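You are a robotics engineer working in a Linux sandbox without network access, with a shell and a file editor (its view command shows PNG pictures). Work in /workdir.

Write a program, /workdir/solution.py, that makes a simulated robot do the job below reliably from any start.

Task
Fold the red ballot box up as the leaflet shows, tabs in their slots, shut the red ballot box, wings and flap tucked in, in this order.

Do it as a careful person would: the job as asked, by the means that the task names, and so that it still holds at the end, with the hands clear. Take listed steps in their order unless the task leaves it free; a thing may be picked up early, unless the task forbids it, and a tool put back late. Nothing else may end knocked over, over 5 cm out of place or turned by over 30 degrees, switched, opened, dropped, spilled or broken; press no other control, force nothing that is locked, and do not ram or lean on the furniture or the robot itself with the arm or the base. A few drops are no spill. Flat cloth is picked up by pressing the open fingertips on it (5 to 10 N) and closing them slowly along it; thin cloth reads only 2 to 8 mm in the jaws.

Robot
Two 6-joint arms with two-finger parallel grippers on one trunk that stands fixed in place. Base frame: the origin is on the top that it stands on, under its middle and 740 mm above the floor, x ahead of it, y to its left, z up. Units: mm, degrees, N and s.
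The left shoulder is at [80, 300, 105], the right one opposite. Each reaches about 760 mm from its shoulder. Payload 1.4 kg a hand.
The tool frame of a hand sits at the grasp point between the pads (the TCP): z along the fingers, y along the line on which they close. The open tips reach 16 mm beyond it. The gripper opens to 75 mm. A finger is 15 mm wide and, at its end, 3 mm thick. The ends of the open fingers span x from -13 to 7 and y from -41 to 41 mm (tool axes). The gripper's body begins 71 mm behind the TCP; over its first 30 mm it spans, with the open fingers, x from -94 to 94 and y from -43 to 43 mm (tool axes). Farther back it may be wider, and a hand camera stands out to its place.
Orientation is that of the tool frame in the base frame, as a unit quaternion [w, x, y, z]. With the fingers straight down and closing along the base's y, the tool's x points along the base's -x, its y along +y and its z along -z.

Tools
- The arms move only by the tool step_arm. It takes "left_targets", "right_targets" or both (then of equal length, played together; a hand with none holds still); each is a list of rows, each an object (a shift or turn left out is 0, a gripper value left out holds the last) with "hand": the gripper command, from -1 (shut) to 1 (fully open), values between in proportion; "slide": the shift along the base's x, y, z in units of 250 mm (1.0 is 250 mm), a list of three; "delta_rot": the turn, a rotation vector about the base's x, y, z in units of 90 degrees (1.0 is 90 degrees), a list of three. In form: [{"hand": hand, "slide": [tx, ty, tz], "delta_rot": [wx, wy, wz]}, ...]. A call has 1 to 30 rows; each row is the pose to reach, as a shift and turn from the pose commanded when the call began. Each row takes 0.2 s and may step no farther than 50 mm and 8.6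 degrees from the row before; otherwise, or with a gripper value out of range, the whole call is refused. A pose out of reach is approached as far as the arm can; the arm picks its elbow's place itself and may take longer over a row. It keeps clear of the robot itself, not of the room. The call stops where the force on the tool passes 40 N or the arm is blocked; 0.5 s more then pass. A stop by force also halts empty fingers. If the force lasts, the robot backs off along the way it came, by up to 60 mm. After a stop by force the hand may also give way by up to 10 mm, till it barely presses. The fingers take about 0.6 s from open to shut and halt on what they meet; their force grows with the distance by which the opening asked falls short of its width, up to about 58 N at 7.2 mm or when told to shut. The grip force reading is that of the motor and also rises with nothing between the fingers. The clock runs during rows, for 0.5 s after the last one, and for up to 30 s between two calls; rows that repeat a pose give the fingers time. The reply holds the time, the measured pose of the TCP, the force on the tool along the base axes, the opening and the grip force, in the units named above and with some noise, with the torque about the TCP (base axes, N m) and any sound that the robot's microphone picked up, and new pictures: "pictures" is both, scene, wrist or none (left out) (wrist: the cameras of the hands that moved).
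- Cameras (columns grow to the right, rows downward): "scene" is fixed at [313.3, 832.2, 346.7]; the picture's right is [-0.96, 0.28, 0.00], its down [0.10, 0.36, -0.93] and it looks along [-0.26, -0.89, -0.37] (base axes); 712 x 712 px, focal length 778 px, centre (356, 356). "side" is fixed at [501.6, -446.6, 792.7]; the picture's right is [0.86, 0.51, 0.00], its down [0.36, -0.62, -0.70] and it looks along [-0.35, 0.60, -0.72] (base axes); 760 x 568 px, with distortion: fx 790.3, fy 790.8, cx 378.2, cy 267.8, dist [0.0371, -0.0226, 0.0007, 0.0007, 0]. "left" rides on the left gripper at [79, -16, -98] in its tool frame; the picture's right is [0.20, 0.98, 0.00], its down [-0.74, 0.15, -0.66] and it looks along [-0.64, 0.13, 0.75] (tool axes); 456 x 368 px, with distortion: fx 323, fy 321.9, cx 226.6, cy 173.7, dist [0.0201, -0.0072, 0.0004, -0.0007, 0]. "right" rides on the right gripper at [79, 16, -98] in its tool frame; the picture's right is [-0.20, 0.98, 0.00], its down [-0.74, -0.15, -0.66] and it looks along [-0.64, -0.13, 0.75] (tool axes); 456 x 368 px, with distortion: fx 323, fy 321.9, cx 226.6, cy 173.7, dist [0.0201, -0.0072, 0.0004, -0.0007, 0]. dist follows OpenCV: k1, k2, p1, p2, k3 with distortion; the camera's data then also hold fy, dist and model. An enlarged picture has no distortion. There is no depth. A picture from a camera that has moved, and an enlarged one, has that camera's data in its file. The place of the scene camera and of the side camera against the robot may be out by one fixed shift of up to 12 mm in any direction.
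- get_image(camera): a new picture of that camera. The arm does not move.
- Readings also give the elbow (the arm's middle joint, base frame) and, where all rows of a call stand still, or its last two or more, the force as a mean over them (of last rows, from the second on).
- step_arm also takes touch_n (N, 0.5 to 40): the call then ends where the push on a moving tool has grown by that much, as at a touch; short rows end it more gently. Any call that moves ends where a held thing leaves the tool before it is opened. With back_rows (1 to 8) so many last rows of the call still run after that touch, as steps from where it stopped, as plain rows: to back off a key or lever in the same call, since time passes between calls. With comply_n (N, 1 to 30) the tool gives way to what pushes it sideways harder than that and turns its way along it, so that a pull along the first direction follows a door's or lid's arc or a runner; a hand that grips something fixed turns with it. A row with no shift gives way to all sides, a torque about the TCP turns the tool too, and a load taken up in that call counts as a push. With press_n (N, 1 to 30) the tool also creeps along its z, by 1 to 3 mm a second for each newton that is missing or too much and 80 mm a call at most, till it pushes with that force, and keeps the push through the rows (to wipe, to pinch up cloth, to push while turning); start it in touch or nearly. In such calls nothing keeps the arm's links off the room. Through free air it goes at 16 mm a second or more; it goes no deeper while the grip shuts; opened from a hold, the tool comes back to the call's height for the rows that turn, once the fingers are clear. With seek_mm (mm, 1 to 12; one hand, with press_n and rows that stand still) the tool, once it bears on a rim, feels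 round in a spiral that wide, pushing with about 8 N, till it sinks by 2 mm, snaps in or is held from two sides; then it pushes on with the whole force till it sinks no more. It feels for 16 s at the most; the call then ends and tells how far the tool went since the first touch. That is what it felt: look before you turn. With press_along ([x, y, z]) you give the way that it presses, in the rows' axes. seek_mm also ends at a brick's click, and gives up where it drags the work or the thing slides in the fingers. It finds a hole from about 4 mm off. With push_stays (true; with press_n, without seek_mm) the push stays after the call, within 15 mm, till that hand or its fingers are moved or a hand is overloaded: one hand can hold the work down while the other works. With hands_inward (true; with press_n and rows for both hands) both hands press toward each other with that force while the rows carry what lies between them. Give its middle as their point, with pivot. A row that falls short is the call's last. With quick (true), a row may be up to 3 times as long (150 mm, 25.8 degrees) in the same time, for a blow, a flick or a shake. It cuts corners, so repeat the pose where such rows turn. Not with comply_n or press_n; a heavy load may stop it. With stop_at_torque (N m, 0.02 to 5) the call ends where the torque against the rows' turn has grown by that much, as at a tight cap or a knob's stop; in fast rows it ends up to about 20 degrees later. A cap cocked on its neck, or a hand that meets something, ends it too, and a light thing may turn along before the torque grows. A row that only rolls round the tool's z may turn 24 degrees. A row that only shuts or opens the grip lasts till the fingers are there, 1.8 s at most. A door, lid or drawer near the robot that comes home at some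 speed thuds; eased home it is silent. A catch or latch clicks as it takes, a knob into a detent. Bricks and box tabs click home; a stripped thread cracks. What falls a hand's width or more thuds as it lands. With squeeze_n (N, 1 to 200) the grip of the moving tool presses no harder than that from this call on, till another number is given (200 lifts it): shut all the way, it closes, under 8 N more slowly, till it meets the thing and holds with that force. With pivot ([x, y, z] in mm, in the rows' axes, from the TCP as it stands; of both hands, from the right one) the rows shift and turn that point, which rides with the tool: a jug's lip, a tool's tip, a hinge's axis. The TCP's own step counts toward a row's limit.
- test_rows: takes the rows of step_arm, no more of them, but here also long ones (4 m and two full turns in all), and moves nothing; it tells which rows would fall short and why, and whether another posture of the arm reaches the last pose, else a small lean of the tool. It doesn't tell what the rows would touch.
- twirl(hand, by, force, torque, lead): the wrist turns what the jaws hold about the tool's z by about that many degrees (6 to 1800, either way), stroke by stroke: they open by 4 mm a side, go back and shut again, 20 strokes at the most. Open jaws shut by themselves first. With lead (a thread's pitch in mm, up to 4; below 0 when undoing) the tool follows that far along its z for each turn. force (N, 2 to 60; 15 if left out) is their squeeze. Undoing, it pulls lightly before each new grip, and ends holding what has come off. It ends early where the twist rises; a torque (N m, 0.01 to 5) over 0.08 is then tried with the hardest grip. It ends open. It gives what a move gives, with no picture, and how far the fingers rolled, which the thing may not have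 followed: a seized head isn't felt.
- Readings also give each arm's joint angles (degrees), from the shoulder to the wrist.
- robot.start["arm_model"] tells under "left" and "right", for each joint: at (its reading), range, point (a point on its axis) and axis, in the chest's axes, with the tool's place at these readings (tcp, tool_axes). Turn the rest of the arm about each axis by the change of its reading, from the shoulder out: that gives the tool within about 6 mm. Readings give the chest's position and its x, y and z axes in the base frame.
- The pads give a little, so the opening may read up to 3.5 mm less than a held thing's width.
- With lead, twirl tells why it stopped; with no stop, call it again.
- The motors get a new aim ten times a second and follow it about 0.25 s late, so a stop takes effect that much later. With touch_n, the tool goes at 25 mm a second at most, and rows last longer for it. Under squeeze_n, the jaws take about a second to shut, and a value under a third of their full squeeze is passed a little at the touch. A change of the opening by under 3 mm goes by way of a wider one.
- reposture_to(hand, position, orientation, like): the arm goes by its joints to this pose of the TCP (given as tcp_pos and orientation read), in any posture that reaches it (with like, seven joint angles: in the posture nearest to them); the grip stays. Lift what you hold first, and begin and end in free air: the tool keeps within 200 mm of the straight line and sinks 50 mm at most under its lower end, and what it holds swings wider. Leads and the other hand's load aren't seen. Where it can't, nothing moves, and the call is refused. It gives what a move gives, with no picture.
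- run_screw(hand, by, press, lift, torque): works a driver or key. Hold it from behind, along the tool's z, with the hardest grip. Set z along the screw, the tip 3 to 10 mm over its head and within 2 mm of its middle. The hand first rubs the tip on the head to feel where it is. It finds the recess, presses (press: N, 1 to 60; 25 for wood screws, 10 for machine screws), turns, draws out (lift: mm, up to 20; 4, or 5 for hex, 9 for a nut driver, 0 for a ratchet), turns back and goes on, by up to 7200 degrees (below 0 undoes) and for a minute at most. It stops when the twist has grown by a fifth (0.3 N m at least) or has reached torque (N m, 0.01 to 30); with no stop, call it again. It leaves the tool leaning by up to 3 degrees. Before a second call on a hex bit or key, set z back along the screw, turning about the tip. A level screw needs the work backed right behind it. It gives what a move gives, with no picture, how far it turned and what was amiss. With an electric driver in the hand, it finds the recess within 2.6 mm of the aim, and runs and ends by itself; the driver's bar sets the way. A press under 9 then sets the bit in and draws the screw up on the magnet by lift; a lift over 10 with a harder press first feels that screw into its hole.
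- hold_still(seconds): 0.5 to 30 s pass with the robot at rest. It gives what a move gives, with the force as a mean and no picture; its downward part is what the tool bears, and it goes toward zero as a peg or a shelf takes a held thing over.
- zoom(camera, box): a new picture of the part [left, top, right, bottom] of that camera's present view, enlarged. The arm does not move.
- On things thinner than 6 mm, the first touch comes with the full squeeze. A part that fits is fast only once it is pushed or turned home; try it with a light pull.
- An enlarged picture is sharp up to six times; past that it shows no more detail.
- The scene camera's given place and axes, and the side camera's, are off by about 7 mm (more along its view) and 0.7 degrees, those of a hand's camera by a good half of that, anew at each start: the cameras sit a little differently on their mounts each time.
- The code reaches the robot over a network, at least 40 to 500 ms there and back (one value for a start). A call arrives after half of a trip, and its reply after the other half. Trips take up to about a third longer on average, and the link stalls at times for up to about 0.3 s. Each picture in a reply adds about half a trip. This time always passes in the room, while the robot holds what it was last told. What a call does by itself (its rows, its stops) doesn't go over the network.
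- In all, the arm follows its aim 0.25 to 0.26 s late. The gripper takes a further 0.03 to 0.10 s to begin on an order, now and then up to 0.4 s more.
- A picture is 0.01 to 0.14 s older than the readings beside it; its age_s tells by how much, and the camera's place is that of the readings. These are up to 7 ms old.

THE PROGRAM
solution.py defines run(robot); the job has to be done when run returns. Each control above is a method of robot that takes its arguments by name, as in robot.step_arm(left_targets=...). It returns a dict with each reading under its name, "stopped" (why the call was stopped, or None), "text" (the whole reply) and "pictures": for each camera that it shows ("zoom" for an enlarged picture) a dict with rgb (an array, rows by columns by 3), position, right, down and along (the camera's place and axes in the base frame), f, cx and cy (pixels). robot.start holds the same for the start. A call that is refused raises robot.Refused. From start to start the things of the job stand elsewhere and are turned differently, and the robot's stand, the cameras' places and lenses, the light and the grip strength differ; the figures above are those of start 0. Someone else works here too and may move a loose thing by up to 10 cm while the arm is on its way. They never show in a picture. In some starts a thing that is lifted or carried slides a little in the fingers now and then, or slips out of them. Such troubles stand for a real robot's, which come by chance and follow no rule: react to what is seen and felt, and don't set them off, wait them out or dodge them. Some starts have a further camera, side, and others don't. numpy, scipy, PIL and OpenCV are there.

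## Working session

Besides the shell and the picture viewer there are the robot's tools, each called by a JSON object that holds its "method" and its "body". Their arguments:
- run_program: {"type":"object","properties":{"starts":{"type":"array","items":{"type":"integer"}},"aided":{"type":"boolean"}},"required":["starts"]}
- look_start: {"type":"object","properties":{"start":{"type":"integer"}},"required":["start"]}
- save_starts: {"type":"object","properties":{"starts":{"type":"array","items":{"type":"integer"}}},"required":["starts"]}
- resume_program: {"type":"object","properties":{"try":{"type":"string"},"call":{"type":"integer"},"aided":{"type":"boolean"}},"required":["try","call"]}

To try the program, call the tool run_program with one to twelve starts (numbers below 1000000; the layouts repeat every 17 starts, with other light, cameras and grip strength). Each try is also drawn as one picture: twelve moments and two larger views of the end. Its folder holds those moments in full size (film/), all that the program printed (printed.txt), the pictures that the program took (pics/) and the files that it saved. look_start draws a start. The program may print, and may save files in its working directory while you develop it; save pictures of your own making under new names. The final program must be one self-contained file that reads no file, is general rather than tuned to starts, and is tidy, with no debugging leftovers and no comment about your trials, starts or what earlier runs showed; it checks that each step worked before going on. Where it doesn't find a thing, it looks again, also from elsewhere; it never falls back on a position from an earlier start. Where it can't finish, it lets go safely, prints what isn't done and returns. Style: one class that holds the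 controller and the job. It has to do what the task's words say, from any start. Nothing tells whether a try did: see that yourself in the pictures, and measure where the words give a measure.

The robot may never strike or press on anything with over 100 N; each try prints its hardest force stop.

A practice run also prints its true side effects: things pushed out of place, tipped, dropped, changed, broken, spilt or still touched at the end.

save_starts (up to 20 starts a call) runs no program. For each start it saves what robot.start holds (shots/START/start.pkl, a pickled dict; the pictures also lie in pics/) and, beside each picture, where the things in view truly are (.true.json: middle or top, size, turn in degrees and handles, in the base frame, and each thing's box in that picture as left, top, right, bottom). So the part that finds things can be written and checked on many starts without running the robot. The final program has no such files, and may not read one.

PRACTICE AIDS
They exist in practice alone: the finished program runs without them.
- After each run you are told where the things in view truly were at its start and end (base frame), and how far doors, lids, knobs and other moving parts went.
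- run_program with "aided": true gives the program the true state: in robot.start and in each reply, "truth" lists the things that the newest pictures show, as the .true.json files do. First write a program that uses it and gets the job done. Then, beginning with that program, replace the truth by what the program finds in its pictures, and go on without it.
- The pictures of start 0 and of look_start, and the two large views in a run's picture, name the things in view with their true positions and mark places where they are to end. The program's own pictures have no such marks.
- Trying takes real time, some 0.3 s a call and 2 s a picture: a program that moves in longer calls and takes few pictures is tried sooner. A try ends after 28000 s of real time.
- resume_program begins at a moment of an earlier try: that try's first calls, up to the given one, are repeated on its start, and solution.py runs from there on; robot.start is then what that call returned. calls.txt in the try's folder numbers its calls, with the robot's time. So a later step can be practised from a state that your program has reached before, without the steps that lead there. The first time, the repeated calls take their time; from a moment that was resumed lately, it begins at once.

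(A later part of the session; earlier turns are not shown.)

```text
truly, parts that move: red ballot box front wall turns from 90 (shut) to 0 (open) degrees: 0 at the start, 0 to 134.6 on the way, 90.1 at the end; red ballot box right front ear turns from 90 (shut) to 0 (open) degrees: -0 at the start, -0.6 to 159 on the way, 89.5 at the end; red ballot box left front ear turns from 90 (shut) to 0 (open) degrees: -0 at the start, -0.7 to 164.2 on the way, 89.8 at the end; red ballot box right outer wall turns from 90 (shut) to 0 (open) degrees: -0 at the start, -0.1 to 90.4 on the way, 89.6 at the end; red ballot box left outer wall turns from 90 (shut) to 0 (open) degrees: -0 at the start, -0.1 to 90.4 on the way, 89.6 at the end; red ballot box right wall top turns from 90 (shut) to 0 (open) degrees: 0 at the start, 0 to 93.3 on the way, 80.5 at the end; red ballot box left wall top turns from 90 (shut) to 0 (open) degrees: 0 at the start, 0 to 94.9 on the way, 94.5 at the end; red ballot box right inner wall turns from 90 (shut) to 0 (open) degrees: 0 at the start, 0 to 109.9 on the way, 98.8 at the end
The ballot box is folded and shut.

start 103: the program ran to its end; ended at 1352 s after 547 calls; force stops 0; side effects: none; picture: runs/077_start103/film.png
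truly, at the start (base frame, mm): red ballot box middle [133.0, -30.0, 2.0], turned 78.0 degrees; red ballot box left front ear middle [194.0, -165.0, 2.0], turned to -0.0 degrees (shut 90.0, open 0.0); red ballot box right inner wall middle [173.0, 165.0, 2.0], turned to 0.0 degrees (shut 90.0, open 0.0); red ballot box right front ear middle [242.0, 70.0, 2.0], turned to -0.0 degrees (shut 90.0, open 0.0); red ballot box right wall top middle [166.0, 131.0, 2.0], turned to 0.0 degrees (shut 90.0, open 0.0); red ballot box right outer wall middle [159.0, 97.0, 2.0], turned to -0.0 degrees (shut 90.0, open 0.0); red ballot box front wall middle [219.0, -48.0, 2.0], turned to 0.0 degrees (shut 90.0, open 0.0); red ballot box left inner wall middle [94.0, -225.0, 2.0], turned to 0.0 degrees (shut 90.0, open 0.0); red ballot box left wall top middle [100.0, -192.0, 2.0], turned to 0.0 degrees (shut 90.0, open 0.0); red ballot box left outer wall middle [107.0, -158.0, 2.0], turned to -0.0 degrees (shut 90.0, open 0.0); red ballot box right back ear middle [73.0, 105.0, 2.0], turned to -0.0 degrees (shut 90.0, open 0.0); red ballot box left back ear middle [25.0, -130.0, 2.0], turned to 0.0 degrees (shut 90.0, open 0.0)
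truly, at the end (base frame, mm): red ballot box middle [235.0, -2.0, 2.0], turned -92.0 degrees; red ballot box left wall top middle [238.0, 94.0, 65.0], turned to 87.4 degrees (shut 90.0, open 0.0); red ballot box left outer wall middle [238.0, 97.0, 33.0], turned to 89.6 degrees (shut 90.0, open 0.0); red ballot box left lid wing middle [240.0, 86.0, 39.0], turned to 89.1 degrees (shut 90.0, open 0.0); red ballot box left inner wall middle [238.0, 90.0, 34.0], turned to 91.9 degrees (shut 90.0, open 0.0); red ballot box right wall top middle [231.0, -97.0, 64.0], turned to 93.5 degrees (shut 90.0, open 0.0); red ballot box right outer wall middle [231.0, -100.0, 33.0], turned to 89.6 degrees (shut 90.0, open 0.0); red ballot box right lid wing middle [234.0, -89.0, 39.0], turned to 88.9 degrees (shut 90.0, open 0.0); red ballot box right inner wall middle [232.0, -93.0, 33.0], turned to 86.0 degrees (shut 90.0, open 0.0); red ballot box lid middle [235.0, -2.0, 62.0], turned to 92.1 degrees (shut 90.0, open 0.0); red ballot box back wall middle [291.0, -4.0, 33.0], turned to 90.2 degrees (shut 90.0, open 0.0); red ballot box front wall middle [178.0, 0.0, 33.0], turned to 90.2 degrees (shut 90.0, open 0.0)
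truly, parts that move: red ballot box left front ear turns from 90 (shut) to 0 (open) degrees: -0 at the start, -3.7 to 164.9 on the way, 89.5 at the end; red ballot box right inner wall turns from 90 (shut) to 0 (open) degrees: 0 at the start, 0 to 110.6 on the way, 86 at the end; red ballot box right front ear turns from 90 (shut) to 0 (open) degrees: -0 at the start, -3.7 to 158.4 on the way, 89.7 at the end; red ballot box right wall top turns from 90 (shut) to 0 (open) degrees: 0 at the start, 0 to 99.5 on the way, 93.5 at the end; red ballot box right outer wall turns from 90 (shut) to 0 (open) degrees: -0 at the start, -0.1 to 90.4 on the way, 89.6 at the end; red ballot box front wall turns from 90 (shut) to 0 (open) degrees: 0 at the start, 0 to 136.6 on the way, 90.2 at the end; red ballot box left inner wall turns from 90 (shut) to 0 (open) degrees: 0 at the start, 0 to 109.9 on the way, 91.9 at the end; red ballot box left wall top turns from 90 (shut) to 0 (open) degrees: 0 at the start, 0 to 98.9 on the way, 87.4 at the end
The ballot box is folded and shut.

start 104: the program ran to its end; ended at 1187 s after 549 calls; force stops 0; side effects: none; picture: runs/077_start104/film.png
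truly, at the start (base frame, mm): red ballot box middle [182.0, -31.0, 2.0], turned 110.0 degrees; red ballot box left inner wall middle [251.0, -218.0, 2.0], turned to 0.0 degrees (shut 90.0, open 0.0); red ballot box left wall top middle [239.0, -186.0, 2.0], turned to 0.0 degrees (shut 90.0, open 0.0); red ballot box left front ear middle [305.0, -114.0, 2.0], turned to -0.0 degrees (shut 90.0, open 0.0); red ballot box left outer wall middle [227.0, -153.0, 2.0], turned to -0.0 degrees (shut 90.0, open 0.0); red ballot box right front ear middle [222.0, 111.0, 2.0], turned to -0.0 degrees (shut 90.0, open 0.0); red ballot box left back ear middle [143.0, -174.0, 2.0], turned to 0.0 degrees (shut 90.0, open 0.0); red ballot box right inner wall middle [114.0, 156.0, 2.0], turned to 0.0 degrees (shut 90.0, open 0.0); red ballot box right wall top middle [126.0, 124.0, 2.0], turned to 0.0 degrees (shut 90.0, open 0.0); red ballot box front wall middle [265.0, -1.0, 2.0], turned to 0.0 degrees (shut 90.0, open 0.0); red ballot box right outer wall middle [138.0, 91.0, 2.0], turned to -0.0 degrees (shut 90.0, open 0.0); red ballot box left lid wing middle [56.0, -195.0, 2.0], turned to 0.0 degrees (shut 90.0, open 0.0); red ballot box back wall middle [100.0, -62.0, 2.0], turned to -0.0 degrees (shut 90.0, open 0.0); red ballot box right back ear middle [60.0, 52.0, 2.0], turned to -0.0 degrees (shut 90.0, open 0.0); red ballot box lid middle [18.0, -92.0, 2.0], turned to -0.0 degrees (shut 90.0, open 0.0)
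truly, at the end (base frame, mm): red ballot box middle [236.0, 0.0, 2.0], turned -88.0 degrees; red ballot box left wall top middle [233.0, 95.0, 65.0], turned to 81.6 degrees (shut 90.0, open 0.0); red ballot box left outer wall middle [233.0, 98.0, 33.0], turned to 89.6 degrees (shut 90.0, open 0.0); red ballot box left lid wing middle [235.0, 87.0, 39.0], turned to 89.1 degrees (shut 90.0, open 0.0); red ballot box left inner wall middle [233.0, 91.0, 35.0], turned to 97.7 degrees (shut 90.0, open 0.0); red ballot box right wall top middle [239.0, -96.0, 65.0], turned to 82.2 degrees (shut 90.0, open 0.0); red ballot box right outer wall middle [239.0, -99.0, 33.0], turned to 89.6 degrees (shut 90.0, open 0.0); red ballot box right inner wall middle [239.0, -92.0, 34.0], turned to 97.1 degrees (shut 90.0, open 0.0); red ballot box right lid wing middle [241.0, -88.0, 39.0], turned to 89.1 degrees (shut 90.0, open 0.0); red ballot box lid middle [237.0, 0.0, 62.0], turned to 92.3 degrees (shut 90.0, open 0.0); red ballot box back wall middle [293.0, 1.0, 33.0], turned to 90.0 degrees (shut 90.0, open 0.0); red ballot box front wall middle [180.0, -2.0, 33.0], turned to 90.1 degrees (shut 90.0, open 0.0); white plug middle [-35.0, 501.0, 7.0], turned 90.0 degrees
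truly, parts that move: red ballot box left inner wall turns from 90 (shut) to 0 (open) degrees: 0 at the start, 0 to 110.6 on the way, 97.7 at the end; red ballot box left wall top turns from 90 (shut) to 0 (open) degrees: 0 at the start, 0 to 99.3 on the way, 81.6 at the end; red ballot box left front ear turns from 90 (shut) to 0 (open) degrees: -0 at the start, -0.7 to 164.6 on the way, 90 at the end; red ballot box left outer wall turns from 90 (shut) to 0 (open) degrees: -0 at the start, -0.1 to 90.4 on the way, 89.6 at the end; red ballot box right front ear turns from 90 (shut) to 0 (open) degrees: -0 at the start, -0.3 to 159.5 on the way, 89.5 at the end; red ballot box left back ear turns from 90 (shut) to 0 (open) degrees: 0 at the start, -62.2 to 163.7 on the way, 90 at the end; red ballot box right inner wall turns from 90 (shut) to 0 (open) degrees: 0 at the start, 0 to 102.3 on the way, 97.1 at the end; red ballot box right wall top turns from 90 (shut) to 0 (open) degrees: 0 at the start, 0 to 99.3 on the way, 82.2 at the end
The ballot box is folded and shut.

start 105: the program ran to its end; ended at 1059 s after 563 calls; force stops 1, the hardest at 40 N; side effects: none; picture: runs/077_start105/film.png
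truly, at the start (base frame, mm): red ballot box middle [138.0, 46.0, 2.0], turned 86.0 degrees; red ballot box right front ear middle [233.0, 159.0, 2.0], turned to -0.0 degrees (shut 90.0, open 0.0); red ballot box right inner wall middle [152.0, 244.0, 2.0], turned to 0.0 degrees (shut 90.0, open 0.0); red ballot box right wall top middle [150.0, 210.0, 2.0], turned to 0.0 degrees (shut 90.0, open 0.0); red ballot box right outer wall middle [147.0, 175.0, 2.0], turned to -0.0 degrees (shut 90.0, open 0.0); red ballot box left front ear middle [216.0, -80.0, 2.0], turned to -0.0 degrees (shut 90.0, open 0.0); red ballot box front wall middle [226.0, 40.0, 2.0], turned to 0.0 degrees (shut 90.0, open 0.0); red ballot box left inner wall middle [124.0, -153.0, 2.0], turned to 0.0 degrees (shut 90.0, open 0.0); red ballot box left wall top middle [127.0, -119.0, 2.0], turned to 0.0 degrees (shut 90.0, open 0.0); red ballot box left outer wall middle [129.0, -84.0, 2.0], turned to -0.0 degrees (shut 90.0, open 0.0); red ballot box right back ear middle [60.0, 171.0, 2.0], turned to -0.0 degrees (shut 90.0, open 0.0); red ballot box left back ear middle [43.0, -68.0, 2.0], turned to 0.0 degrees (shut 90.0, open 0.0); red ballot box back wall middle [50.0, 52.0, 2.0], turned to -0.0 degrees (shut 90.0, open 0.0)
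truly, at the end (base frame, mm): red ballot box middle [240.0, 2.0, 2.0], turned -92.0 degrees; red ballot box right wall top middle [236.0, -94.0, 64.0], turned to 93.9 degrees (shut 90.0, open 0.0); red ballot box right outer wall middle [236.0, -97.0, 33.0], turned to 89.6 degrees (shut 90.0, open 0.0); red ballot box right lid wing middle [237.0, -86.0, 39.0], turned to 88.2 degrees (shut 90.0, open 0.0); red ballot box right inner wall middle [236.0, -90.0, 33.0], turned to 86.2 degrees (shut 90.0, open 0.0); red ballot box left wall top middle [243.0, 97.0, 65.0], turned to 81.1 degrees (shut 90.0, open 0.0); red ballot box left outer wall middle [243.0, 100.0, 33.0], turned to 89.6 degrees (shut 90.0, open 0.0); red ballot box left inner wall middle [243.0, 93.0, 35.0], turned to 98.2 degrees (shut 90.0, open 0.0); red ballot box left lid wing middle [244.0, 89.0, 39.0], turned to 89.1 degrees (shut 90.0, open 0.0); red ballot box lid middle [239.0, 2.0, 62.0], turned to 91.1 degrees (shut 90.0, open 0.0); red ballot box back wall middle [295.0, -1.0, 33.0], turned to 91.1 degrees (shut 90.0, open 0.0); red ballot box tuck flap middle [186.0, 4.0, 32.0], turned to 88.5 degrees (shut 90.0, open 0.0); red ballot box front wall middle [183.0, 4.0, 33.0], turned to 89.3 degrees (shut 90.0, open 0.0)
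truly, parts that move: red ballot box right front ear turns from 90 (shut) to 0 (open) degrees: -0 at the start, -3 to 157.6 on the way, 90 at the end; red ballot box right inner wall turns from 90 (shut) to 0 (open) degrees: 0 at the start, 0 to 111.3 on the way, 86.2 at the end; red ballot box right wall top turns from 90 (shut) to 0 (open) degrees: 0 at the start, 0 to 98.8 on the way, 93.9 at the end; red ballot box right outer wall turns from 90 (shut) to 0 (open) degrees: -0 at the start, -0.1 to 90.4 on the way, 89.6 at the end; red ballot box left front ear turns from 90 (shut) to 0 (open) degrees: -0 at the start, -3 to 167.1 on the way, 89.5 at the end; red ballot box front wall turns from 90 (shut) to 0 (open) degrees: 0 at the start, 0 to 136.1 on the way, 89.3 at the end; red ballot box left inner wall turns from 90 (shut) to 0 (open) degrees: 0 at the start, 0 to 109.9 on the way, 98.2 at the end; red ballot box left wall top turns from 90 (shut) to 0 (open) degrees: 0 at the start, 0 to 98.2 on the way, 81.1 at the end
The ballot box is folded and shut.

start 106: the program ran to its end; ended at 589 s after 280 calls; force stops 2, the hardest at 44 N; side effects: none; picture: runs/077_start106/film.png
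truly, at the start (base frame, mm): red ballot box middle [127.0, 11.0, 2.0], turned -83.0 degrees; red ballot box left lid wing middle [287.0, 142.0, 2.0], turned to 0.0 degrees (shut 90.0, open 0.0); red ballot box left back ear middle [198.0, 141.0, 2.0], turned to 0.0 degrees (shut 90.0, open 0.0); loudspeaker middle [463.0, -500.0, 76.0], turned -90.0 degrees; white plug middle [335.0, -501.0, 7.0], turned -90.0 degrees; red ballot box left inner wall middle [103.0, 209.0, 2.0], turned to 0.0 degrees (shut 90.0, open 0.0); red ballot box right lid wing middle [314.0, -77.0, 2.0], turned to 0.0 degrees (shut 90.0, open 0.0); red ballot box left wall top middle [107.0, 175.0, 2.0], turned to 0.0 degrees (shut 90.0, open 0.0); ballot box leaflet middle [511.0, 115.0, 133.0], turned -77.0 degrees; red ballot box left outer wall middle [111.0, 140.0, 2.0], turned to -0.0 degrees (shut 90.0, open 0.0); red ballot box right back ear middle [227.0, -97.0, 2.0], turned to -0.0 degrees (shut 90.0, open 0.0); red ballot box lid middle [301.0, 32.0, 2.0], turned to -0.0 degrees (shut 90.0, open 0.0); red ballot box tuck flap middle [382.0, 42.0, 2.0], turned to -0.0 degrees (shut 90.0, open 0.0); red ballot box right inner wall middle [151.0, -186.0, 2.0], turned to 0.0 degrees (shut 90.0, open 0.0); red ballot box right wall top middle [147.0, -152.0, 2.0], turned to 0.0 degrees (shut 90.0, open 0.0); red ballot box back wall middle [214.0, 22.0, 2.0], turned to -0.0 degrees (shut 90.0, open 0.0)
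truly, at the end (base frame, mm): red ballot box middle [219.0, -82.0, 2.0], turned -3.0 degrees; red ballot box right front ear middle [335.0, -159.0, 28.0], turned to 0.2 degrees (shut 90.0, open 0.0); ballot box leaflet middle [512.0, 116.0, 133.0], turned -77.0 degrees; red ballot box tuck flap middle [233.0, 175.0, 2.0], turned to 0.5 degrees (shut 90.0, open 0.0); red ballot box front wall middle [215.0, -153.0, 29.0], turned to 61.6 degrees (shut 90.0, open 0.0); loudspeaker middle [463.0, -500.0, 76.0], turned -90.0 degrees; white plug middle [335.0, -501.0, 7.0], turned -90.0 degrees; red ballot box right wall top middle [383.0, -91.0, 2.0], turned to 0.6 degrees (shut 90.0, open 0.0); red ballot box right inner wall middle [417.0, -93.0, 3.0], turned to 0.2 degrees (shut 90.0, open 0.0); red ballot box right outer wall middle [348.0, -89.0, 2.0], turned to 0.3 degrees (shut 90.0, open 0.0); red ballot box right lid wing middle [338.0, 87.0, 2.0], turned to 1.3 degrees (shut 90.0, open 0.0); red ballot box lid middle [228.0, 93.0, 2.0], turned to 0.0 degrees (shut 90.0, open 0.0); red ballot box right back ear middle [343.0, -2.0, 2.0], turned to 1.3 degrees (shut 90.0, open 0.0); red ballot box left front ear middle [95.0, -146.0, 28.0], turned to 1.0 degrees (shut 90.0, open 0.0); red ballot box left lid wing middle [118.0, 99.0, 2.0], turned to 1.3 degrees (shut 90.0, open 0.0); red ballot box back wall middle [223.0, 6.0, 2.0], turned to 0.0 degrees (shut 90.0, open 0.0)
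truly, parts that move: red ballot box left lid wing turns from 90 (shut) to 0 (open) degrees: 0 at the start, 0 to 1.4 on the way, 1.3 at the end; red ballot box left back ear turns from 90 (shut) to 0 (open) degrees: 0 at the start, -0.1 to 1.5 on the way, 1.3 at the end; red ballot box left inner wall turns from 90 (shut) to 0 (open) degrees: 0 at the start, -0.1 to 1.5 on the way, -0.1 at the end; red ballot box right lid wing turns from 90 (shut) to 0 (open) degrees: 0 at the start, 0 to 1.4 on the way, 1.3 at the end; red ballot box left wall top turns from 90 (shut) to 0 (open) degrees: 0 at the start, -0.3 to 5.4 on the way, -0.3 at the end; red ballot box left outer wall turns from 90 (shut) to 0 (open) degrees: -0 at the start, -0 to 2.7 on the way, 0.2 at the end; red ballot box right back ear turns from 90 (shut) to 0 (open) degrees: -0 at the start, -0 to 1.4 on the way, 1.3 at the end; red ballot box lid turns from 90 (shut) to 0 (open) degrees: -0 at the start, -0.1 to 3.4 on the way, 0 at the end
Trouble: stopped in row 6 (right hand): the force on the tool passed its limit at 43 N (the readings are from after the stop); the commanded pose is now the measured one.
Trouble: stopped in row 6 (right hand): the force on the tool passed its limit at 44 N (the readings are from after the stop); the commanded pose is now the measured one.
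Not done, the ballot box is not folded and shut: the back wall is not raised.

start 107: the program ran to its end; ended at 1136 s after 543 calls; force stops 0; side effects: none; picture: runs/077_start107/film.png
truly, at the start (base frame, mm): red ballot box middle [218.0, 98.0, 2.0], turned 114.0 degrees; red ballot box right front ear middle [249.0, 243.0, 2.0], turned to -0.0 degrees (shut 90.0, open 0.0); red ballot box front wall middle [298.0, 133.0, 2.0], turned to 0.0 degrees (shut 90.0, open 0.0); red ballot box left inner wall middle [297.0, -85.0, 2.0], turned to 0.0 degrees (shut 90.0, open 0.0); red ballot box right outer wall middle [166.0, 217.0, 2.0], turned to -0.0 degrees (shut 90.0, open 0.0); red ballot box right wall top middle [152.0, 249.0, 2.0], turned to 0.0 degrees (shut 90.0, open 0.0); red ballot box right inner wall middle [138.0, 281.0, 2.0], turned to 0.0 degrees (shut 90.0, open 0.0); red ballot box left wall top middle [284.0, -53.0, 2.0], turned to 0.0 degrees (shut 90.0, open 0.0); red ballot box left front ear middle [345.0, 23.0, 2.0], turned to -0.0 degrees (shut 90.0, open 0.0); red ballot box left outer wall middle [270.0, -21.0, 2.0], turned to -0.0 degrees (shut 90.0, open 0.0); red ballot box left back ear middle [186.0, -47.0, 2.0], turned to 0.0 degrees (shut 90.0, open 0.0); red ballot box right back ear middle [91.0, 173.0, 2.0], turned to -0.0 degrees (shut 90.0, open 0.0); red ballot box back wall middle [137.0, 63.0, 2.0], turned to -0.0 degrees (shut 90.0, open 0.0); red ballot box left lid wing middle [102.0, -73.0, 2.0], turned to 0.0 degrees (shut 90.0, open 0.0); red ballot box right lid wing middle [14.0, 129.0, 2.0], turned to 0.0 degrees (shut 90.0, open 0.0); red ballot box lid middle [57.0, 28.0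, 2.0], turned to -0.0 degrees (shut 90.0, open 0.0)
truly, at the end (base frame, mm): red ballot box middle [238.0, -1.0, 2.0], turned -88.0 degrees; red ballot box right wall top middle [242.0, -96.0, 65.0], turned to 81.0 degrees (shut 90.0, open 0.0); red ballot box left wall top middle [234.0, 94.0, 65.0], turned to 84.7 degrees (shut 90.0, open 0.0); red ballot box right outer wall middle [242.0, -99.0, 33.0], turned to 89.6 degrees (shut 90.0, open 0.0); red ballot box right inner wall middle [242.0, -92.0, 35.0], turned to 98.3 degrees (shut 90.0, open 0.0); red ballot box right lid wing middle [246.0, -88.0, 39.0], turned to 89.1 degrees (shut 90.0, open 0.0); red ballot box left outer wall middle [234.0, 97.0, 33.0], turned to 89.6 degrees (shut 90.0, open 0.0); red ballot box left lid wing middle [238.0, 86.0, 39.0], turned to 89.1 degrees (shut 90.0, open 0.0); red ballot box left inner wall middle [234.0, 90.0, 34.0], turned to 94.6 degrees (shut 90.0, open 0.0); red ballot box lid middle [241.0, -1.0, 62.0], turned to 93.8 degrees (shut 90.0, open 0.0); red ballot box back wall middle [295.0, 1.0, 33.0], turned to 88.6 degrees (shut 90.0, open 0.0); red ballot box front wall middle [182.0, -3.0, 33.0], turned to 89.9 degrees (shut 90.0, open 0.0)
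truly, parts that move: red ballot box right front ear turns from 90 (shut) to 0 (open) degrees: -0 at the start, -0.2 to 158.8 on the way, 89.5 at the end; red ballot box front wall turns from 90 (shut) to 0 (open) degrees: 0 at the start, 0 to 134.1 on the way, 89.9 at the end; red ballot box left inner wall turns from 90 (shut) to 0 (open) degrees: 0 at the start, 0 to 109.5 on the way, 94.6 at the end; red ballot box right outer wall turns from 90 (shut) to 0 (open) degrees: -0 at the start, -0 to 90.4 on the way, 89.6 at the end; red ballot box right wall top turns from 90 (shut) to 0 (open) degrees: 0 at the start, 0 to 95 on the way, 81 at the end; red ballot box right inner wall turns from 90 (shut) to 0 (open) degrees: 0 at the start, 0 to 110.6 on the way, 98.3 at the end; red ballot box left wall top turns from 90 (shut) to 0 (open) degrees: 0 at the start, -0.3 to 95.1 on the way, 84.7 at the end; red ballot box left front ear turns from 90 (shut) to 0 (open) degrees: -0 at the start, -1.5 to 164 on the way, 89.6 at the end
The ballot box is folded and shut.

start 108: the program ran to its end; ended at 1135 s after 545 calls; force stops 0; side effects: none; picture: runs/077_start108/film.png
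truly, at the start (base frame, mm): red ballot box middle [186.0, 63.0, 2.0], turned 111.0 degrees; red ballot box right front ear middle [225.0, 206.0, 2.0], turned to -0.0 degrees (shut 90.0, open 0.0); red ballot box left inner wall middle [257.0, -123.0, 2.0], turned to 0.0 degrees (shut 90.0, open 0.0); red ballot box front wall middle [268.0, 94.0, 2.0], turned to 0.0 degrees (shut 90.0, open 0.0); red ballot box left wall top middle [245.0, -91.0, 2.0], turned to 0.0 degrees (shut 90.0, open 0.0); red ballot box right outer wall middle [140.0, 184.0, 2.0], turned to -0.0 degrees (shut 90.0, open 0.0); red ballot box right wall top middle [128.0, 217.0, 2.0], turned to 0.0 degrees (shut 90.0, open 0.0); red ballot box right inner wall middle [115.0, 249.0, 2.0], turned to 0.0 degrees (shut 90.0, open 0.0); red ballot box left outer wall middle [233.0, -59.0, 2.0], turned to -0.0 degrees (shut 90.0, open 0.0); red ballot box left front ear middle [310.0, -18.0, 2.0], turned to -0.0 degrees (shut 90.0, open 0.0); red ballot box left back ear middle [148.0, -80.0, 2.0], turned to 0.0 degrees (shut 90.0, open 0.0); red ballot box right back ear middle [63.0, 144.0, 2.0], turned to -0.0 degrees (shut 90.0, open 0.0); red ballot box left lid wing middle [62.0, -102.0, 2.0], turned to 0.0 degrees (shut 90.0, open 0.0); red ballot box back wall middle [104.0, 31.0, 2.0], turned to -0.0 degrees (shut 90.0, open 0.0)
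truly, at the end (base frame, mm): red ballot box middle [240.0, 0.0, 2.0], turned -88.0 degrees; red ballot box left wall top middle [237.0, 96.0, 64.0], turned to 93.9 degrees (shut 90.0, open 0.0); red ballot box left back ear middle [271.0, 97.0, 34.0], turned to 89.5 degrees (shut 90.0, open 0.0); red ballot box left outer wall middle [237.0, 99.0, 33.0], turned to 89.6 degrees (shut 90.0, open 0.0); red ballot box left lid wing middle [244.0, 88.0, 39.0], turned to 88.4 degrees (shut 90.0, open 0.0); red ballot box left inner wall middle [237.0, 92.0, 33.0], turned to 86.0 degrees (shut 90.0, open 0.0); red ballot box right wall top middle [243.0, -95.0, 65.0], turned to 82.4 degrees (shut 90.0, open 0.0); red ballot box right outer wall middle [243.0, -98.0, 33.0], turned to 89.6 degrees (shut 90.0, open 0.0); red ballot box right back ear middle [277.0, -94.0, 34.0], turned to 89.5 degrees (shut 90.0, open 0.0); red ballot box right lid wing middle [250.0, -87.0, 39.0], turned to 89.1 degrees (shut 90.0, open 0.0); red ballot box right inner wall middle [243.0, -91.0, 34.0], turned to 96.8 degrees (shut 90.0, open 0.0); red ballot box lid middle [246.0, 1.0, 62.0], turned to 96.9 degrees (shut 90.0, open 0.0); red ballot box back wall middle [299.0, 2.0, 33.0], turned to 85.3 degrees (shut 90.0, open 0.0); red ballot box tuck flap middle [189.0, -1.0, 32.0], turned to 82.1 degrees (shut 90.0, open 0.0); red ballot box front wall middle [184.0, -1.0, 33.0], turned to 90.3 degrees (shut 90.0, open 0.0)
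truly, parts that move: red ballot box right front ear turns from 90 (shut) to 0 (open) degrees: -0 at the start, -0.2 to 159 on the way, 89.5 at the end; red ballot box left inner wall turns from 90 (shut) to 0 (open) degrees: 0 at the start, -0.1 to 109.8 on the way, 86 at the end; red ballot box front wall turns from 90 (shut) to 0 (open) degrees: 0 at the start, 0 to 133.2 on the way, 90.3 at the end; red ballot box left wall top turns from 90 (shut) to 0 (open) degrees: 0 at the start, 0 to 99.4 on the way, 93.9 at the end; red ballot box right outer wall turns from 90 (shut) to 0 (open) degrees: -0 at the start, -0.1 to 90.4 on the way, 89.6 at the end; red ballot box right wall top turns from 90 (shut) to 0 (open) degrees: 0 at the start, 0 to 99.4 on the way, 82.4 at the end; red ballot box right inner wall turns from 90 (shut) to 0 (open) degrees: 0 at the start, 0 to 99.7 on the way, 96.8 at the end; red ballot box left outer wall turns from 90 (shut) to 0 (open) degrees: -0 at the start, -0.4 to 90.4 on the way, 89.6 at the end
The ballot box is folded and shut.

start 109: the program ran to its end; ended at 1176 s after 572 calls; force stops 2, the hardest at 40 N; side effects: none; picture: runs/077_start109/film.png
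truly, at the start (base frame, mm): red ballot box middle [189.0, 48.0, 2.0], turned 68.0 degrees; red ballot box right inner wall middle [262.0, 233.0, 2.0], turned to 0.0 degrees (shut 90.0, open 0.0); red ballot box right wall top middle [250.0, 202.0, 2.0], turned to 0.0 degrees (shut 90.0, open 0.0); red ballot box right front ear middle [314.0, 128.0, 2.0], turned to -0.0 degrees (shut 90.0, open 0.0); red ballot box right outer wall middle [237.0, 169.0, 2.0], turned to -0.0 degrees (shut 90.0, open 0.0); red ballot box right back ear middle [153.0, 192.0, 2.0], turned to -0.0 degrees (shut 90.0, open 0.0); red ballot box left front ear middle [226.0, -95.0, 2.0], turned to -0.0 degrees (shut 90.0, open 0.0); red ballot box front wall middle [271.0, 16.0, 2.0], turned to 0.0 degrees (shut 90.0, open 0.0); red ballot box left inner wall middle [116.0, -137.0, 2.0], turned to 0.0 degrees (shut 90.0, open 0.0); red ballot box left wall top middle [129.0, -105.0, 2.0], turned to 0.0 degrees (shut 90.0, open 0.0); red ballot box right lid wing middle [67.0, 215.0, 2.0], turned to 0.0 degrees (shut 90.0, open 0.0); red ballot box left outer wall middle [142.0, -73.0, 2.0], turned to -0.0 degrees (shut 90.0, open 0.0); red ballot box back wall middle [107.0, 81.0, 2.0], turned to -0.0 degrees (shut 90.0, open 0.0); red ballot box lid middle [27.0, 112.0, 2.0], turned to -0.0 degrees (shut 90.0, open 0.0); red ballot box left back ear middle [65.0, -32.0, 2.0], turned to 0.0 degrees (shut 90.0, open 0.0)
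truly, at the end (base frame, mm): red ballot box middle [243.0, 3.0, 2.0], turned -91.0 degrees; red ballot box right wall top middle [241.0, -92.0, 64.0], turned to 93.3 degrees (shut 90.0, open 0.0); red ballot box left wall top middle [244.0, 98.0, 65.0], turned to 83.4 degrees (shut 90.0, open 0.0); red ballot box right outer wall middle [241.0, -95.0, 33.0], turned to 89.6 degrees (shut 90.0, open 0.0); red ballot box left outer wall middle [244.0, 102.0, 33.0], turned to 89.6 degrees (shut 90.0, open 0.0); red ballot box right lid wing middle [242.0, -84.0, 39.0], turned to 88.9 degrees (shut 90.0, open 0.0); red ballot box right inner wall middle [241.0, -88.0, 33.0], turned to 86.2 degrees (shut 90.0, open 0.0); red ballot box left lid wing middle [245.0, 90.0, 39.0], turned to 89.1 degrees (shut 90.0, open 0.0); red ballot box left inner wall middle [244.0, 95.0, 34.0], turned to 95.9 degrees (shut 90.0, open 0.0); red ballot box lid middle [242.0, 3.0, 62.0], turned to 91.3 degrees (shut 90.0, open 0.0); red ballot box back wall middle [299.0, 2.0, 33.0], turned to 91.0 degrees (shut 90.0, open 0.0); red ballot box tuck flap middle [189.0, 4.0, 32.0], turned to 88.3 degrees (shut 90.0, open 0.0); red ballot box front wall middle [186.0, 4.0, 33.0], turned to 89.4 degrees (shut 90.0, open 0.0)
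truly, parts that move: red ballot box right inner wall turns from 90 (shut) to 0 (open) degrees: 0 at the start, 0 to 110.6 on the way, 86.2 at the end; red ballot box right wall top turns from 90 (shut) to 0 (open) degrees: 0 at the start, 0 to 99.3 on the way, 93.3 at the end; red ballot box right front ear turns from 90 (shut) to 0 (open) degrees: -0 at the start, -4.8 to 163.9 on the way, 90 at the end; red ballot box right outer wall turns from 90 (shut) to 0 (open) degrees: -0 at the start, -0.1 to 90.4 on the way, 89.6 at the end; red ballot box right back ear turns from 90 (shut) to 0 (open) degrees: -0 at the start, -72 to 165.4 on the way, 90 at the end; red ballot box left front ear turns from 90 (shut) to 0 (open) degrees: -0 at the start, -4.8 to 164.7 on the way, 89.5 at the end; red ballot box front wall turns from 90 (shut) to 0 (open) degrees: 0 at the start, 0 to 137.1 on the way, 89.4 at the end; red ballot box left inner wall turns from 90 (shut) to 0 (open) degrees: 0 at the start, 0 to 102.6 on the way, 95.9 at the end
The ballot box is folded and shut.

start 110: the program ran to its end; ended at 1079 s after 546 calls; force stops 0; side effects: none; picture: runs/077_start110/film.png
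truly, at the start (base frame, mm): red ballot box middle [216.0, -7.0, 2.0], turned 73.0 degrees; red ballot box right inner wall middle [274.0, 183.0, 2.0], turned to 0.0 degrees (shut 90.0, open 0.0); red ballot box right wall top middle [264.0, 151.0, 2.0], turned to 0.0 degrees (shut 90.0, open 0.0); red ballot box left front ear middle [263.0, -147.0, 2.0], turned to -0.0 degrees (shut 90.0, open 0.0); red ballot box right front ear middle [334.0, 82.0, 2.0], turned to -0.0 degrees (shut 90.0, open 0.0); red ballot box right outer wall middle [254.0, 117.0, 2.0], turned to -0.0 degrees (shut 90.0, open 0.0); red ballot box left inner wall middle [157.0, -197.0, 2.0], turned to 0.0 degrees (shut 90.0, open 0.0); red ballot box left wall top middle [167.0, -165.0, 2.0], turned to 0.0 degrees (shut 90.0, open 0.0); red ballot box left outer wall middle [178.0, -131.0, 2.0], turned to -0.0 degrees (shut 90.0, open 0.0); red ballot box right back ear middle [168.0, 133.0, 2.0], turned to -0.0 degrees (shut 90.0, open 0.0); red ballot box front wall middle [300.0, -33.0, 2.0], turned to 0.0 degrees (shut 90.0, open 0.0); red ballot box right lid wing middle [81.0, 150.0, 2.0], turned to 0.0 degrees (shut 90.0, open 0.0); red ballot box left back ear middle [98.0, -96.0, 2.0], turned to 0.0 degrees (shut 90.0, open 0.0); red ballot box back wall middle [131.0, 19.0, 2.0], turned to -0.0 degrees (shut 90.0, open 0.0); red ballot box lid middle [48.0, 44.0, 2.0], turned to -0.0 degrees (shut 90.0, open 0.0)
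truly, at the end (base frame, mm): red ballot box middle [237.0, 1.0, 2.0], turned -92.0 degrees; red ballot box left wall top middle [241.0, 96.0, 65.0], turned to 81.1 degrees (shut 90.0, open 0.0); red ballot box right wall top middle [234.0, -94.0, 64.0], turned to 93.5 degrees (shut 90.0, open 0.0); red ballot box left outer wall middle [241.0, 100.0, 33.0], turned to 89.6 degrees (shut 90.0, open 0.0); red ballot box right outer wall middle [233.0, -97.0, 33.0], turned to 89.6 degrees (shut 90.0, open 0.0); red ballot box left inner wall middle [240.0, 93.0, 35.0], turned to 98.1 degrees (shut 90.0, open 0.0); red ballot box left lid wing middle [243.0, 88.0, 39.0], turned to 89.1 degrees (shut 90.0, open 0.0); red ballot box right lid wing middle [237.0, -86.0, 39.0], turned to 88.8 degrees (shut 90.0, open 0.0); red ballot box right inner wall middle [234.0, -90.0, 33.0], turned to 86.1 degrees (shut 90.0, open 0.0); red ballot box lid middle [239.0, 1.0, 62.0], turned to 92.9 degrees (shut 90.0, open 0.0); red ballot box back wall middle [294.0, -1.0, 33.0], turned to 89.4 degrees (shut 90.0, open 0.0); red ballot box tuck flap middle [184.0, 3.0, 32.0], turned to 86.6 degrees (shut 90.0, open 0.0); red ballot box front wall middle [181.0, 3.0, 33.0], turned to 90.5 degrees (shut 90.0, open 0.0)
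truly, parts that move: red ballot box right inner wall turns from 90 (shut) to 0 (open) degrees: 0 at the start, 0 to 110.5 on the way, 86.1 at the end; red ballot box right wall top turns from 90 (shut) to 0 (open) degrees: 0 at the start, 0 to 99 on the way, 93.5 at the end; red ballot box left front ear turns from 90 (shut) to 0 (open) degrees: -0 at the start, -7 to 167.7 on the way, 89.5 at the end; red ballot box right front ear turns from 90 (shut) to 0 (open) degrees: -0 at the start, -7 to 158.2 on the way, 90 at the end; red ballot box right outer wall turns from 90 (shut) to 0 (open) degrees: -0 at the start, -0.1 to 90.4 on the way, 89.6 at the end; red ballot box left inner wall turns from 90 (shut) to 0 (open) degrees: 0 at the start, 0 to 109.8 on the way, 98.1 at the end; red ballot box left wall top turns from 90 (shut) to 0 (open) degrees: 0 at the start, 0 to 99.2 on the way, 81.1 at the end; red ballot box left outer wall turns from 90 (shut) to 0 (open) degrees: -0 at the start, -0.1 to 90.4 on the way, 89.6 at the end
The ballot box is folded and shut.

start 111: the program ran to its end; ended at 1227 s after 564 calls; force stops 0; side effects: none; picture: runs/077_start111/film.png
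truly, at the start (base frame, mm): red ballot box middle [214.0, 124.0, 2.0], turned 72.0 degrees; red ballot box right front ear middle [333.0, 212.0, 2.0], turned to -0.0 degrees (shut 90.0, open 0.0); red ballot box right inner wall middle [275.0, 314.0, 2.0], turned to 0.0 degrees (shut 90.0, open 0.0); red ballot box right wall top middle [264.0, 281.0, 2.0], turned to 0.0 degrees (shut 90.0, open 0.0); red ballot box right outer wall middle [254.0, 248.0, 2.0], turned to -0.0 degrees (shut 90.0, open 0.0); red ballot box front wall middle [298.0, 97.0, 2.0], turned to 0.0 degrees (shut 90.0, open 0.0); red ballot box right back ear middle [168.0, 265.0, 2.0], turned to -0.0 degrees (shut 90.0, open 0.0); red ballot box back wall middle [130.0, 151.0, 2.0], turned to -0.0 degrees (shut 90.0, open 0.0); red ballot box left front ear middle [260.0, -16.0, 2.0], turned to -0.0 degrees (shut 90.0, open 0.0); red ballot box right lid wing middle [81.0, 283.0, 2.0], turned to 0.0 degrees (shut 90.0, open 0.0); red ballot box left inner wall middle [153.0, -65.0, 2.0], turned to 0.0 degrees (shut 90.0, open 0.0); red ballot box left wall top middle [164.0, -33.0, 2.0], turned to 0.0 degrees (shut 90.0, open 0.0); red ballot box lid middle [47.0, 178.0, 2.0], turned to -0.0 degrees (shut 90.0, open 0.0); red ballot box left outer wall middle [174.0, 0.0, 2.0], turned to -0.0 degrees (shut 90.0, open 0.0); red ballot box left back ear middle [95.0, 36.0, 2.0], turned to 0.0 degrees (shut 90.0, open 0.0)
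truly, at the end (base frame, mm): red ballot box middle [238.0, 1.0, 2.0], turned -92.0 degrees; red ballot box right wall top middle [234.0, -94.0, 64.0], turned to 92.1 degrees (shut 90.0, open 0.0); red ballot box right outer wall middle [234.0, -97.0, 33.0], turned to 89.6 degrees (shut 90.0, open 0.0); red ballot box right lid wing middle [236.0, -86.0, 39.0], turned to 88.9 degrees (shut 90.0, open 0.0); red ballot box right inner wall middle [234.0, -90.0, 33.0], turned to 87.4 degrees (shut 90.0, open 0.0); red ballot box left wall top middle [241.0, 96.0, 65.0], turned to 80.7 degrees (shut 90.0, open 0.0); red ballot box left outer wall middle [241.0, 100.0, 33.0], turned to 89.6 degrees (shut 90.0, open 0.0); red ballot box left inner wall middle [241.0, 92.0, 35.0], turned to 98.6 degrees (shut 90.0, open 0.0); red ballot box left lid wing middle [242.0, 88.0, 39.0], turned to 89.1 degrees (shut 90.0, open 0.0); red ballot box lid middle [238.0, 1.0, 62.0], turned to 91.7 degrees (shut 90.0, open 0.0); red ballot box back wall middle [294.0, -1.0, 33.0], turned to 90.6 degrees (shut 90.0, open 0.0); red ballot box front wall middle [181.0, 3.0, 33.0], turned to 89.8 degrees (shut 90.0, open 0.0)
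truly, parts that move: red ballot box right front ear turns from 90 (shut) to 0 (open) degrees: -0 at the start, -3 to 159.1 on the way, 90 at the end; red ballot box right inner wall turns from 90 (shut) to 0 (open) degrees: 0 at the start, 0 to 109.6 on the way, 87.4 at the end; red ballot box right wall top turns from 90 (shut) to 0 (open) degrees: 0 at the start, 0 to 99.4 on the way, 92.1 at the end; red ballot box right outer wall turns from 90 (shut) to 0 (open) degrees: -0 at the start, -0.1 to 90.4 on the way, 89.6 at the end; red ballot box front wall turns from 90 (shut) to 0 (open) degrees: 0 at the start, 0 to 136.1 on the way, 89.8 at the end; red ballot box right back ear turns from 90 (shut) to 0 (open) degrees: -0 at the start, -75.3 to 162.7 on the way, 90 at the end; red ballot box back wall turns from 90 (shut) to 0 (open) degrees: -0 at the start, -0.4 to 160.3 on the way, 90.6 at the end; red ballot box left front ear turns from 90 (shut) to 0 (open) degrees: -0 at the start, -3 to 164.8 on the way, 89.5 at the end
The ballot box is folded and shut.
```

```bash
cd /workdir; ls runs | tail -15; cmp solution.py dev/final_077.py && echo same; cat runs/077_start106/printed.txt | tail -30; ls runs/077_start106 runs/077_start106/film
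```

```text
075_start51
075_start52
076_start52
077_start100
077_start101
077_start102
077_start103
077_start104
077_start105
077_start106
077_start107
077_start108
077_start109
077_start110
077_start111
same
Trouble: stopped in row 6 (right hand): the force on the tool passed its limit at 43 N (the readings are from after the stop); the commanded pose is now the measured one.
Trouble: stopped in row 6 (right hand): the force on the tool passed its limit at 44 N (the readings are from after the stop); the commanded pose is now the measured one.
Not done, the ballot box is not folded and shut: the back wall is not raised.
runs/077_start106:
calls.txt
film
film.png
pics
printed.txt
solution.py

runs/077_start106/film:
00_0s.png
01_30s.png
02_49s.png
03_93s.png
04_119s.png
05_168s.png
06_215s.png
07_304s.png
08_357s.png
09_463s.png
10_517s.png
11_589s.png
```

View /workdir/runs/077_start106/film.png

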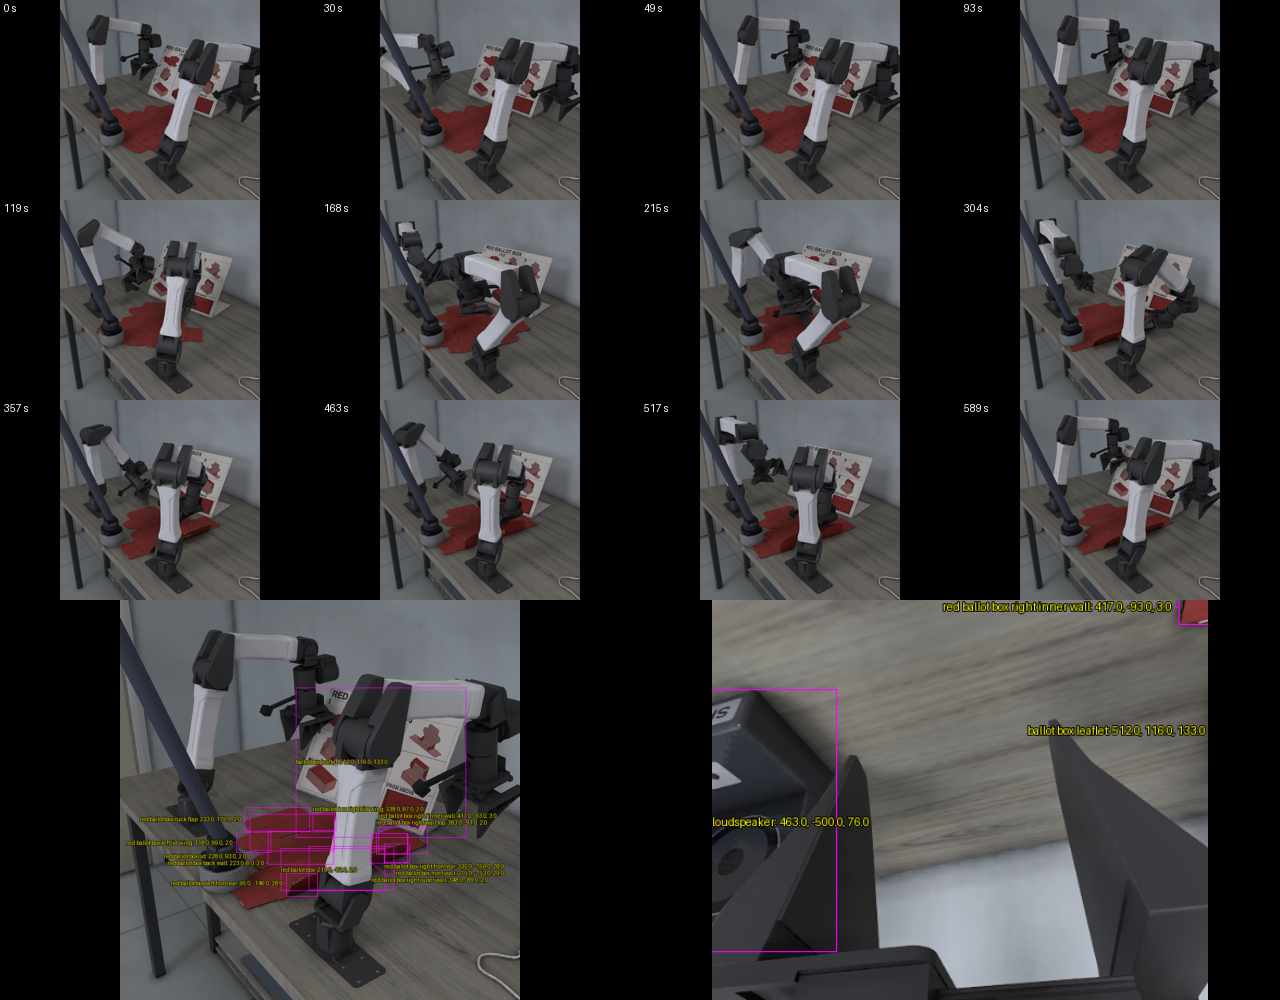

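```bash
cd /workdir; wc -l runs/077_start106/calls.txt; tail -130 runs/077_start106/calls.txt | cut -c1-220
```

```text
280 runs/077_start106/calls.txt
151 315.4 s get_image
152 324.2 s step_arm
153 325.7 s step_arm
154 326.7 s step_arm
155 328.4 s step_arm
156 329.8 s step_arm
157 330.9 s step_arm
158 331.9 s step_arm
159 332.9 s step_arm
160 333.8 s step_arm
161 336.1 s step_arm
162 336.2 s get_image
163 336.4 s get_image
164 336.6 s get_image
165 344.1 s step_arm
166 345.3 s step_arm
167 346.3 s step_arm
168 347.6 s step_arm
169 348.8 s step_arm
170 349.8 s step_arm
171 350.8 s step_arm
172 352.3 s step_arm
173 353.5 s step_arm
174 356.9 s step_arm
175 358.0 s step_arm
176 358.8 s step_arm
177 359.6 s reposture_to
178 361.5 s step_arm
179 363.1 s step_arm
180 364.6 s step_arm
181 366.0 s step_arm
182 367.4 s step_arm
183 368.9 s step_arm
184 370.3 s step_arm
185 371.7 s step_arm
186 373.2 s step_arm
187 374.8 s step_arm
188 376.1 s step_arm
189 377.1 s step_arm
190 378.1 s step_arm
191 379.6 s step_arm
192 380.9 s step_arm
193 381.9 s step_arm
194 383.0 s step_arm
195 384.0 s step_arm
196 385.1 s step_arm
197 387.9 s step_arm
198 389.6 s step_arm
199 391.6 s step_arm
200 399.6 s step_arm
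201 403.9 s step_arm
202 404.7 s reposture_to
203 410.4 s step_arm
204 410.5 s get_image
205 410.7 s get_image
206 410.9 s get_image
207 411.1 s get_image
208 430.3 s step_arm
209 431.7 s step_arm
210 432.8 s step_arm
211 434.4 s step_arm
212 435.6 s step_arm
213 436.7 s step_arm
214 437.7 s step_arm
215 438.6 s step_arm
216 438.7 s get_image
217 438.9 s get_image
218 439.1 s get_image
219 446.6 s step_arm
220 448.0 s step_arm
221 449.2 s step_arm
222 450.4 s step_arm
223 451.5 s step_arm
224 452.9 s step_arm
225 454.2 s step_arm
226 457.9 s step_arm
227 459.6 s step_arm
228 461.1 s step_arm
229 462.6 s step_arm
230 465.1 s step_arm
231 465.9 s reposture_to
232 467.4 s step_arm
233 469.0 s step_arm
234 471.0 s step_arm
235 471.9 s reposture_to
236 478.4 s step_arm
237 484.7 s step_arm
238 484.9 s get_image
239 485.0 s get_image
240 485.2 s get_image
241 485.4 s get_image
242 506.9 s step_arm
243 508.3 s step_arm
244 509.4 s step_arm
245 511.0 s step_arm
246 512.2 s step_arm
247 513.3 s step_arm
248 514.3 s step_arm
249 515.3 s step_arm
250 516.2 s step_arm
251 516.5 s get_image
252 516.7 s get_image
253 516.9 s get_image
254 525.1 s step_arm
255 526.4 s step_arm
256 527.4 s step_arm
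257 528.7 s step_arm
258 529.9 s step_arm
259 531.0 s step_arm
260 532.2 s step_arm
261 533.7 s step_arm
262 534.9 s step_arm
263 538.6 s step_arm
264 540.4 s step_arm
265 541.8 s step_arm
266 543.2 s step_arm
267 545.7 s step_arm
268 546.7 s reposture_to
269 548.1 s step_arm
270 549.7 s step_arm
271 551.7 s step_arm
272 552.5 s reposture_to
273 558.9 s step_arm
274 564.4 s step_arm
275 564.6 s get_image
276 564.8 s get_image
277 565.0 s get_image
278 565.1 s get_image
279 584.3 s step_arm
280 588.6 s step_arm
```

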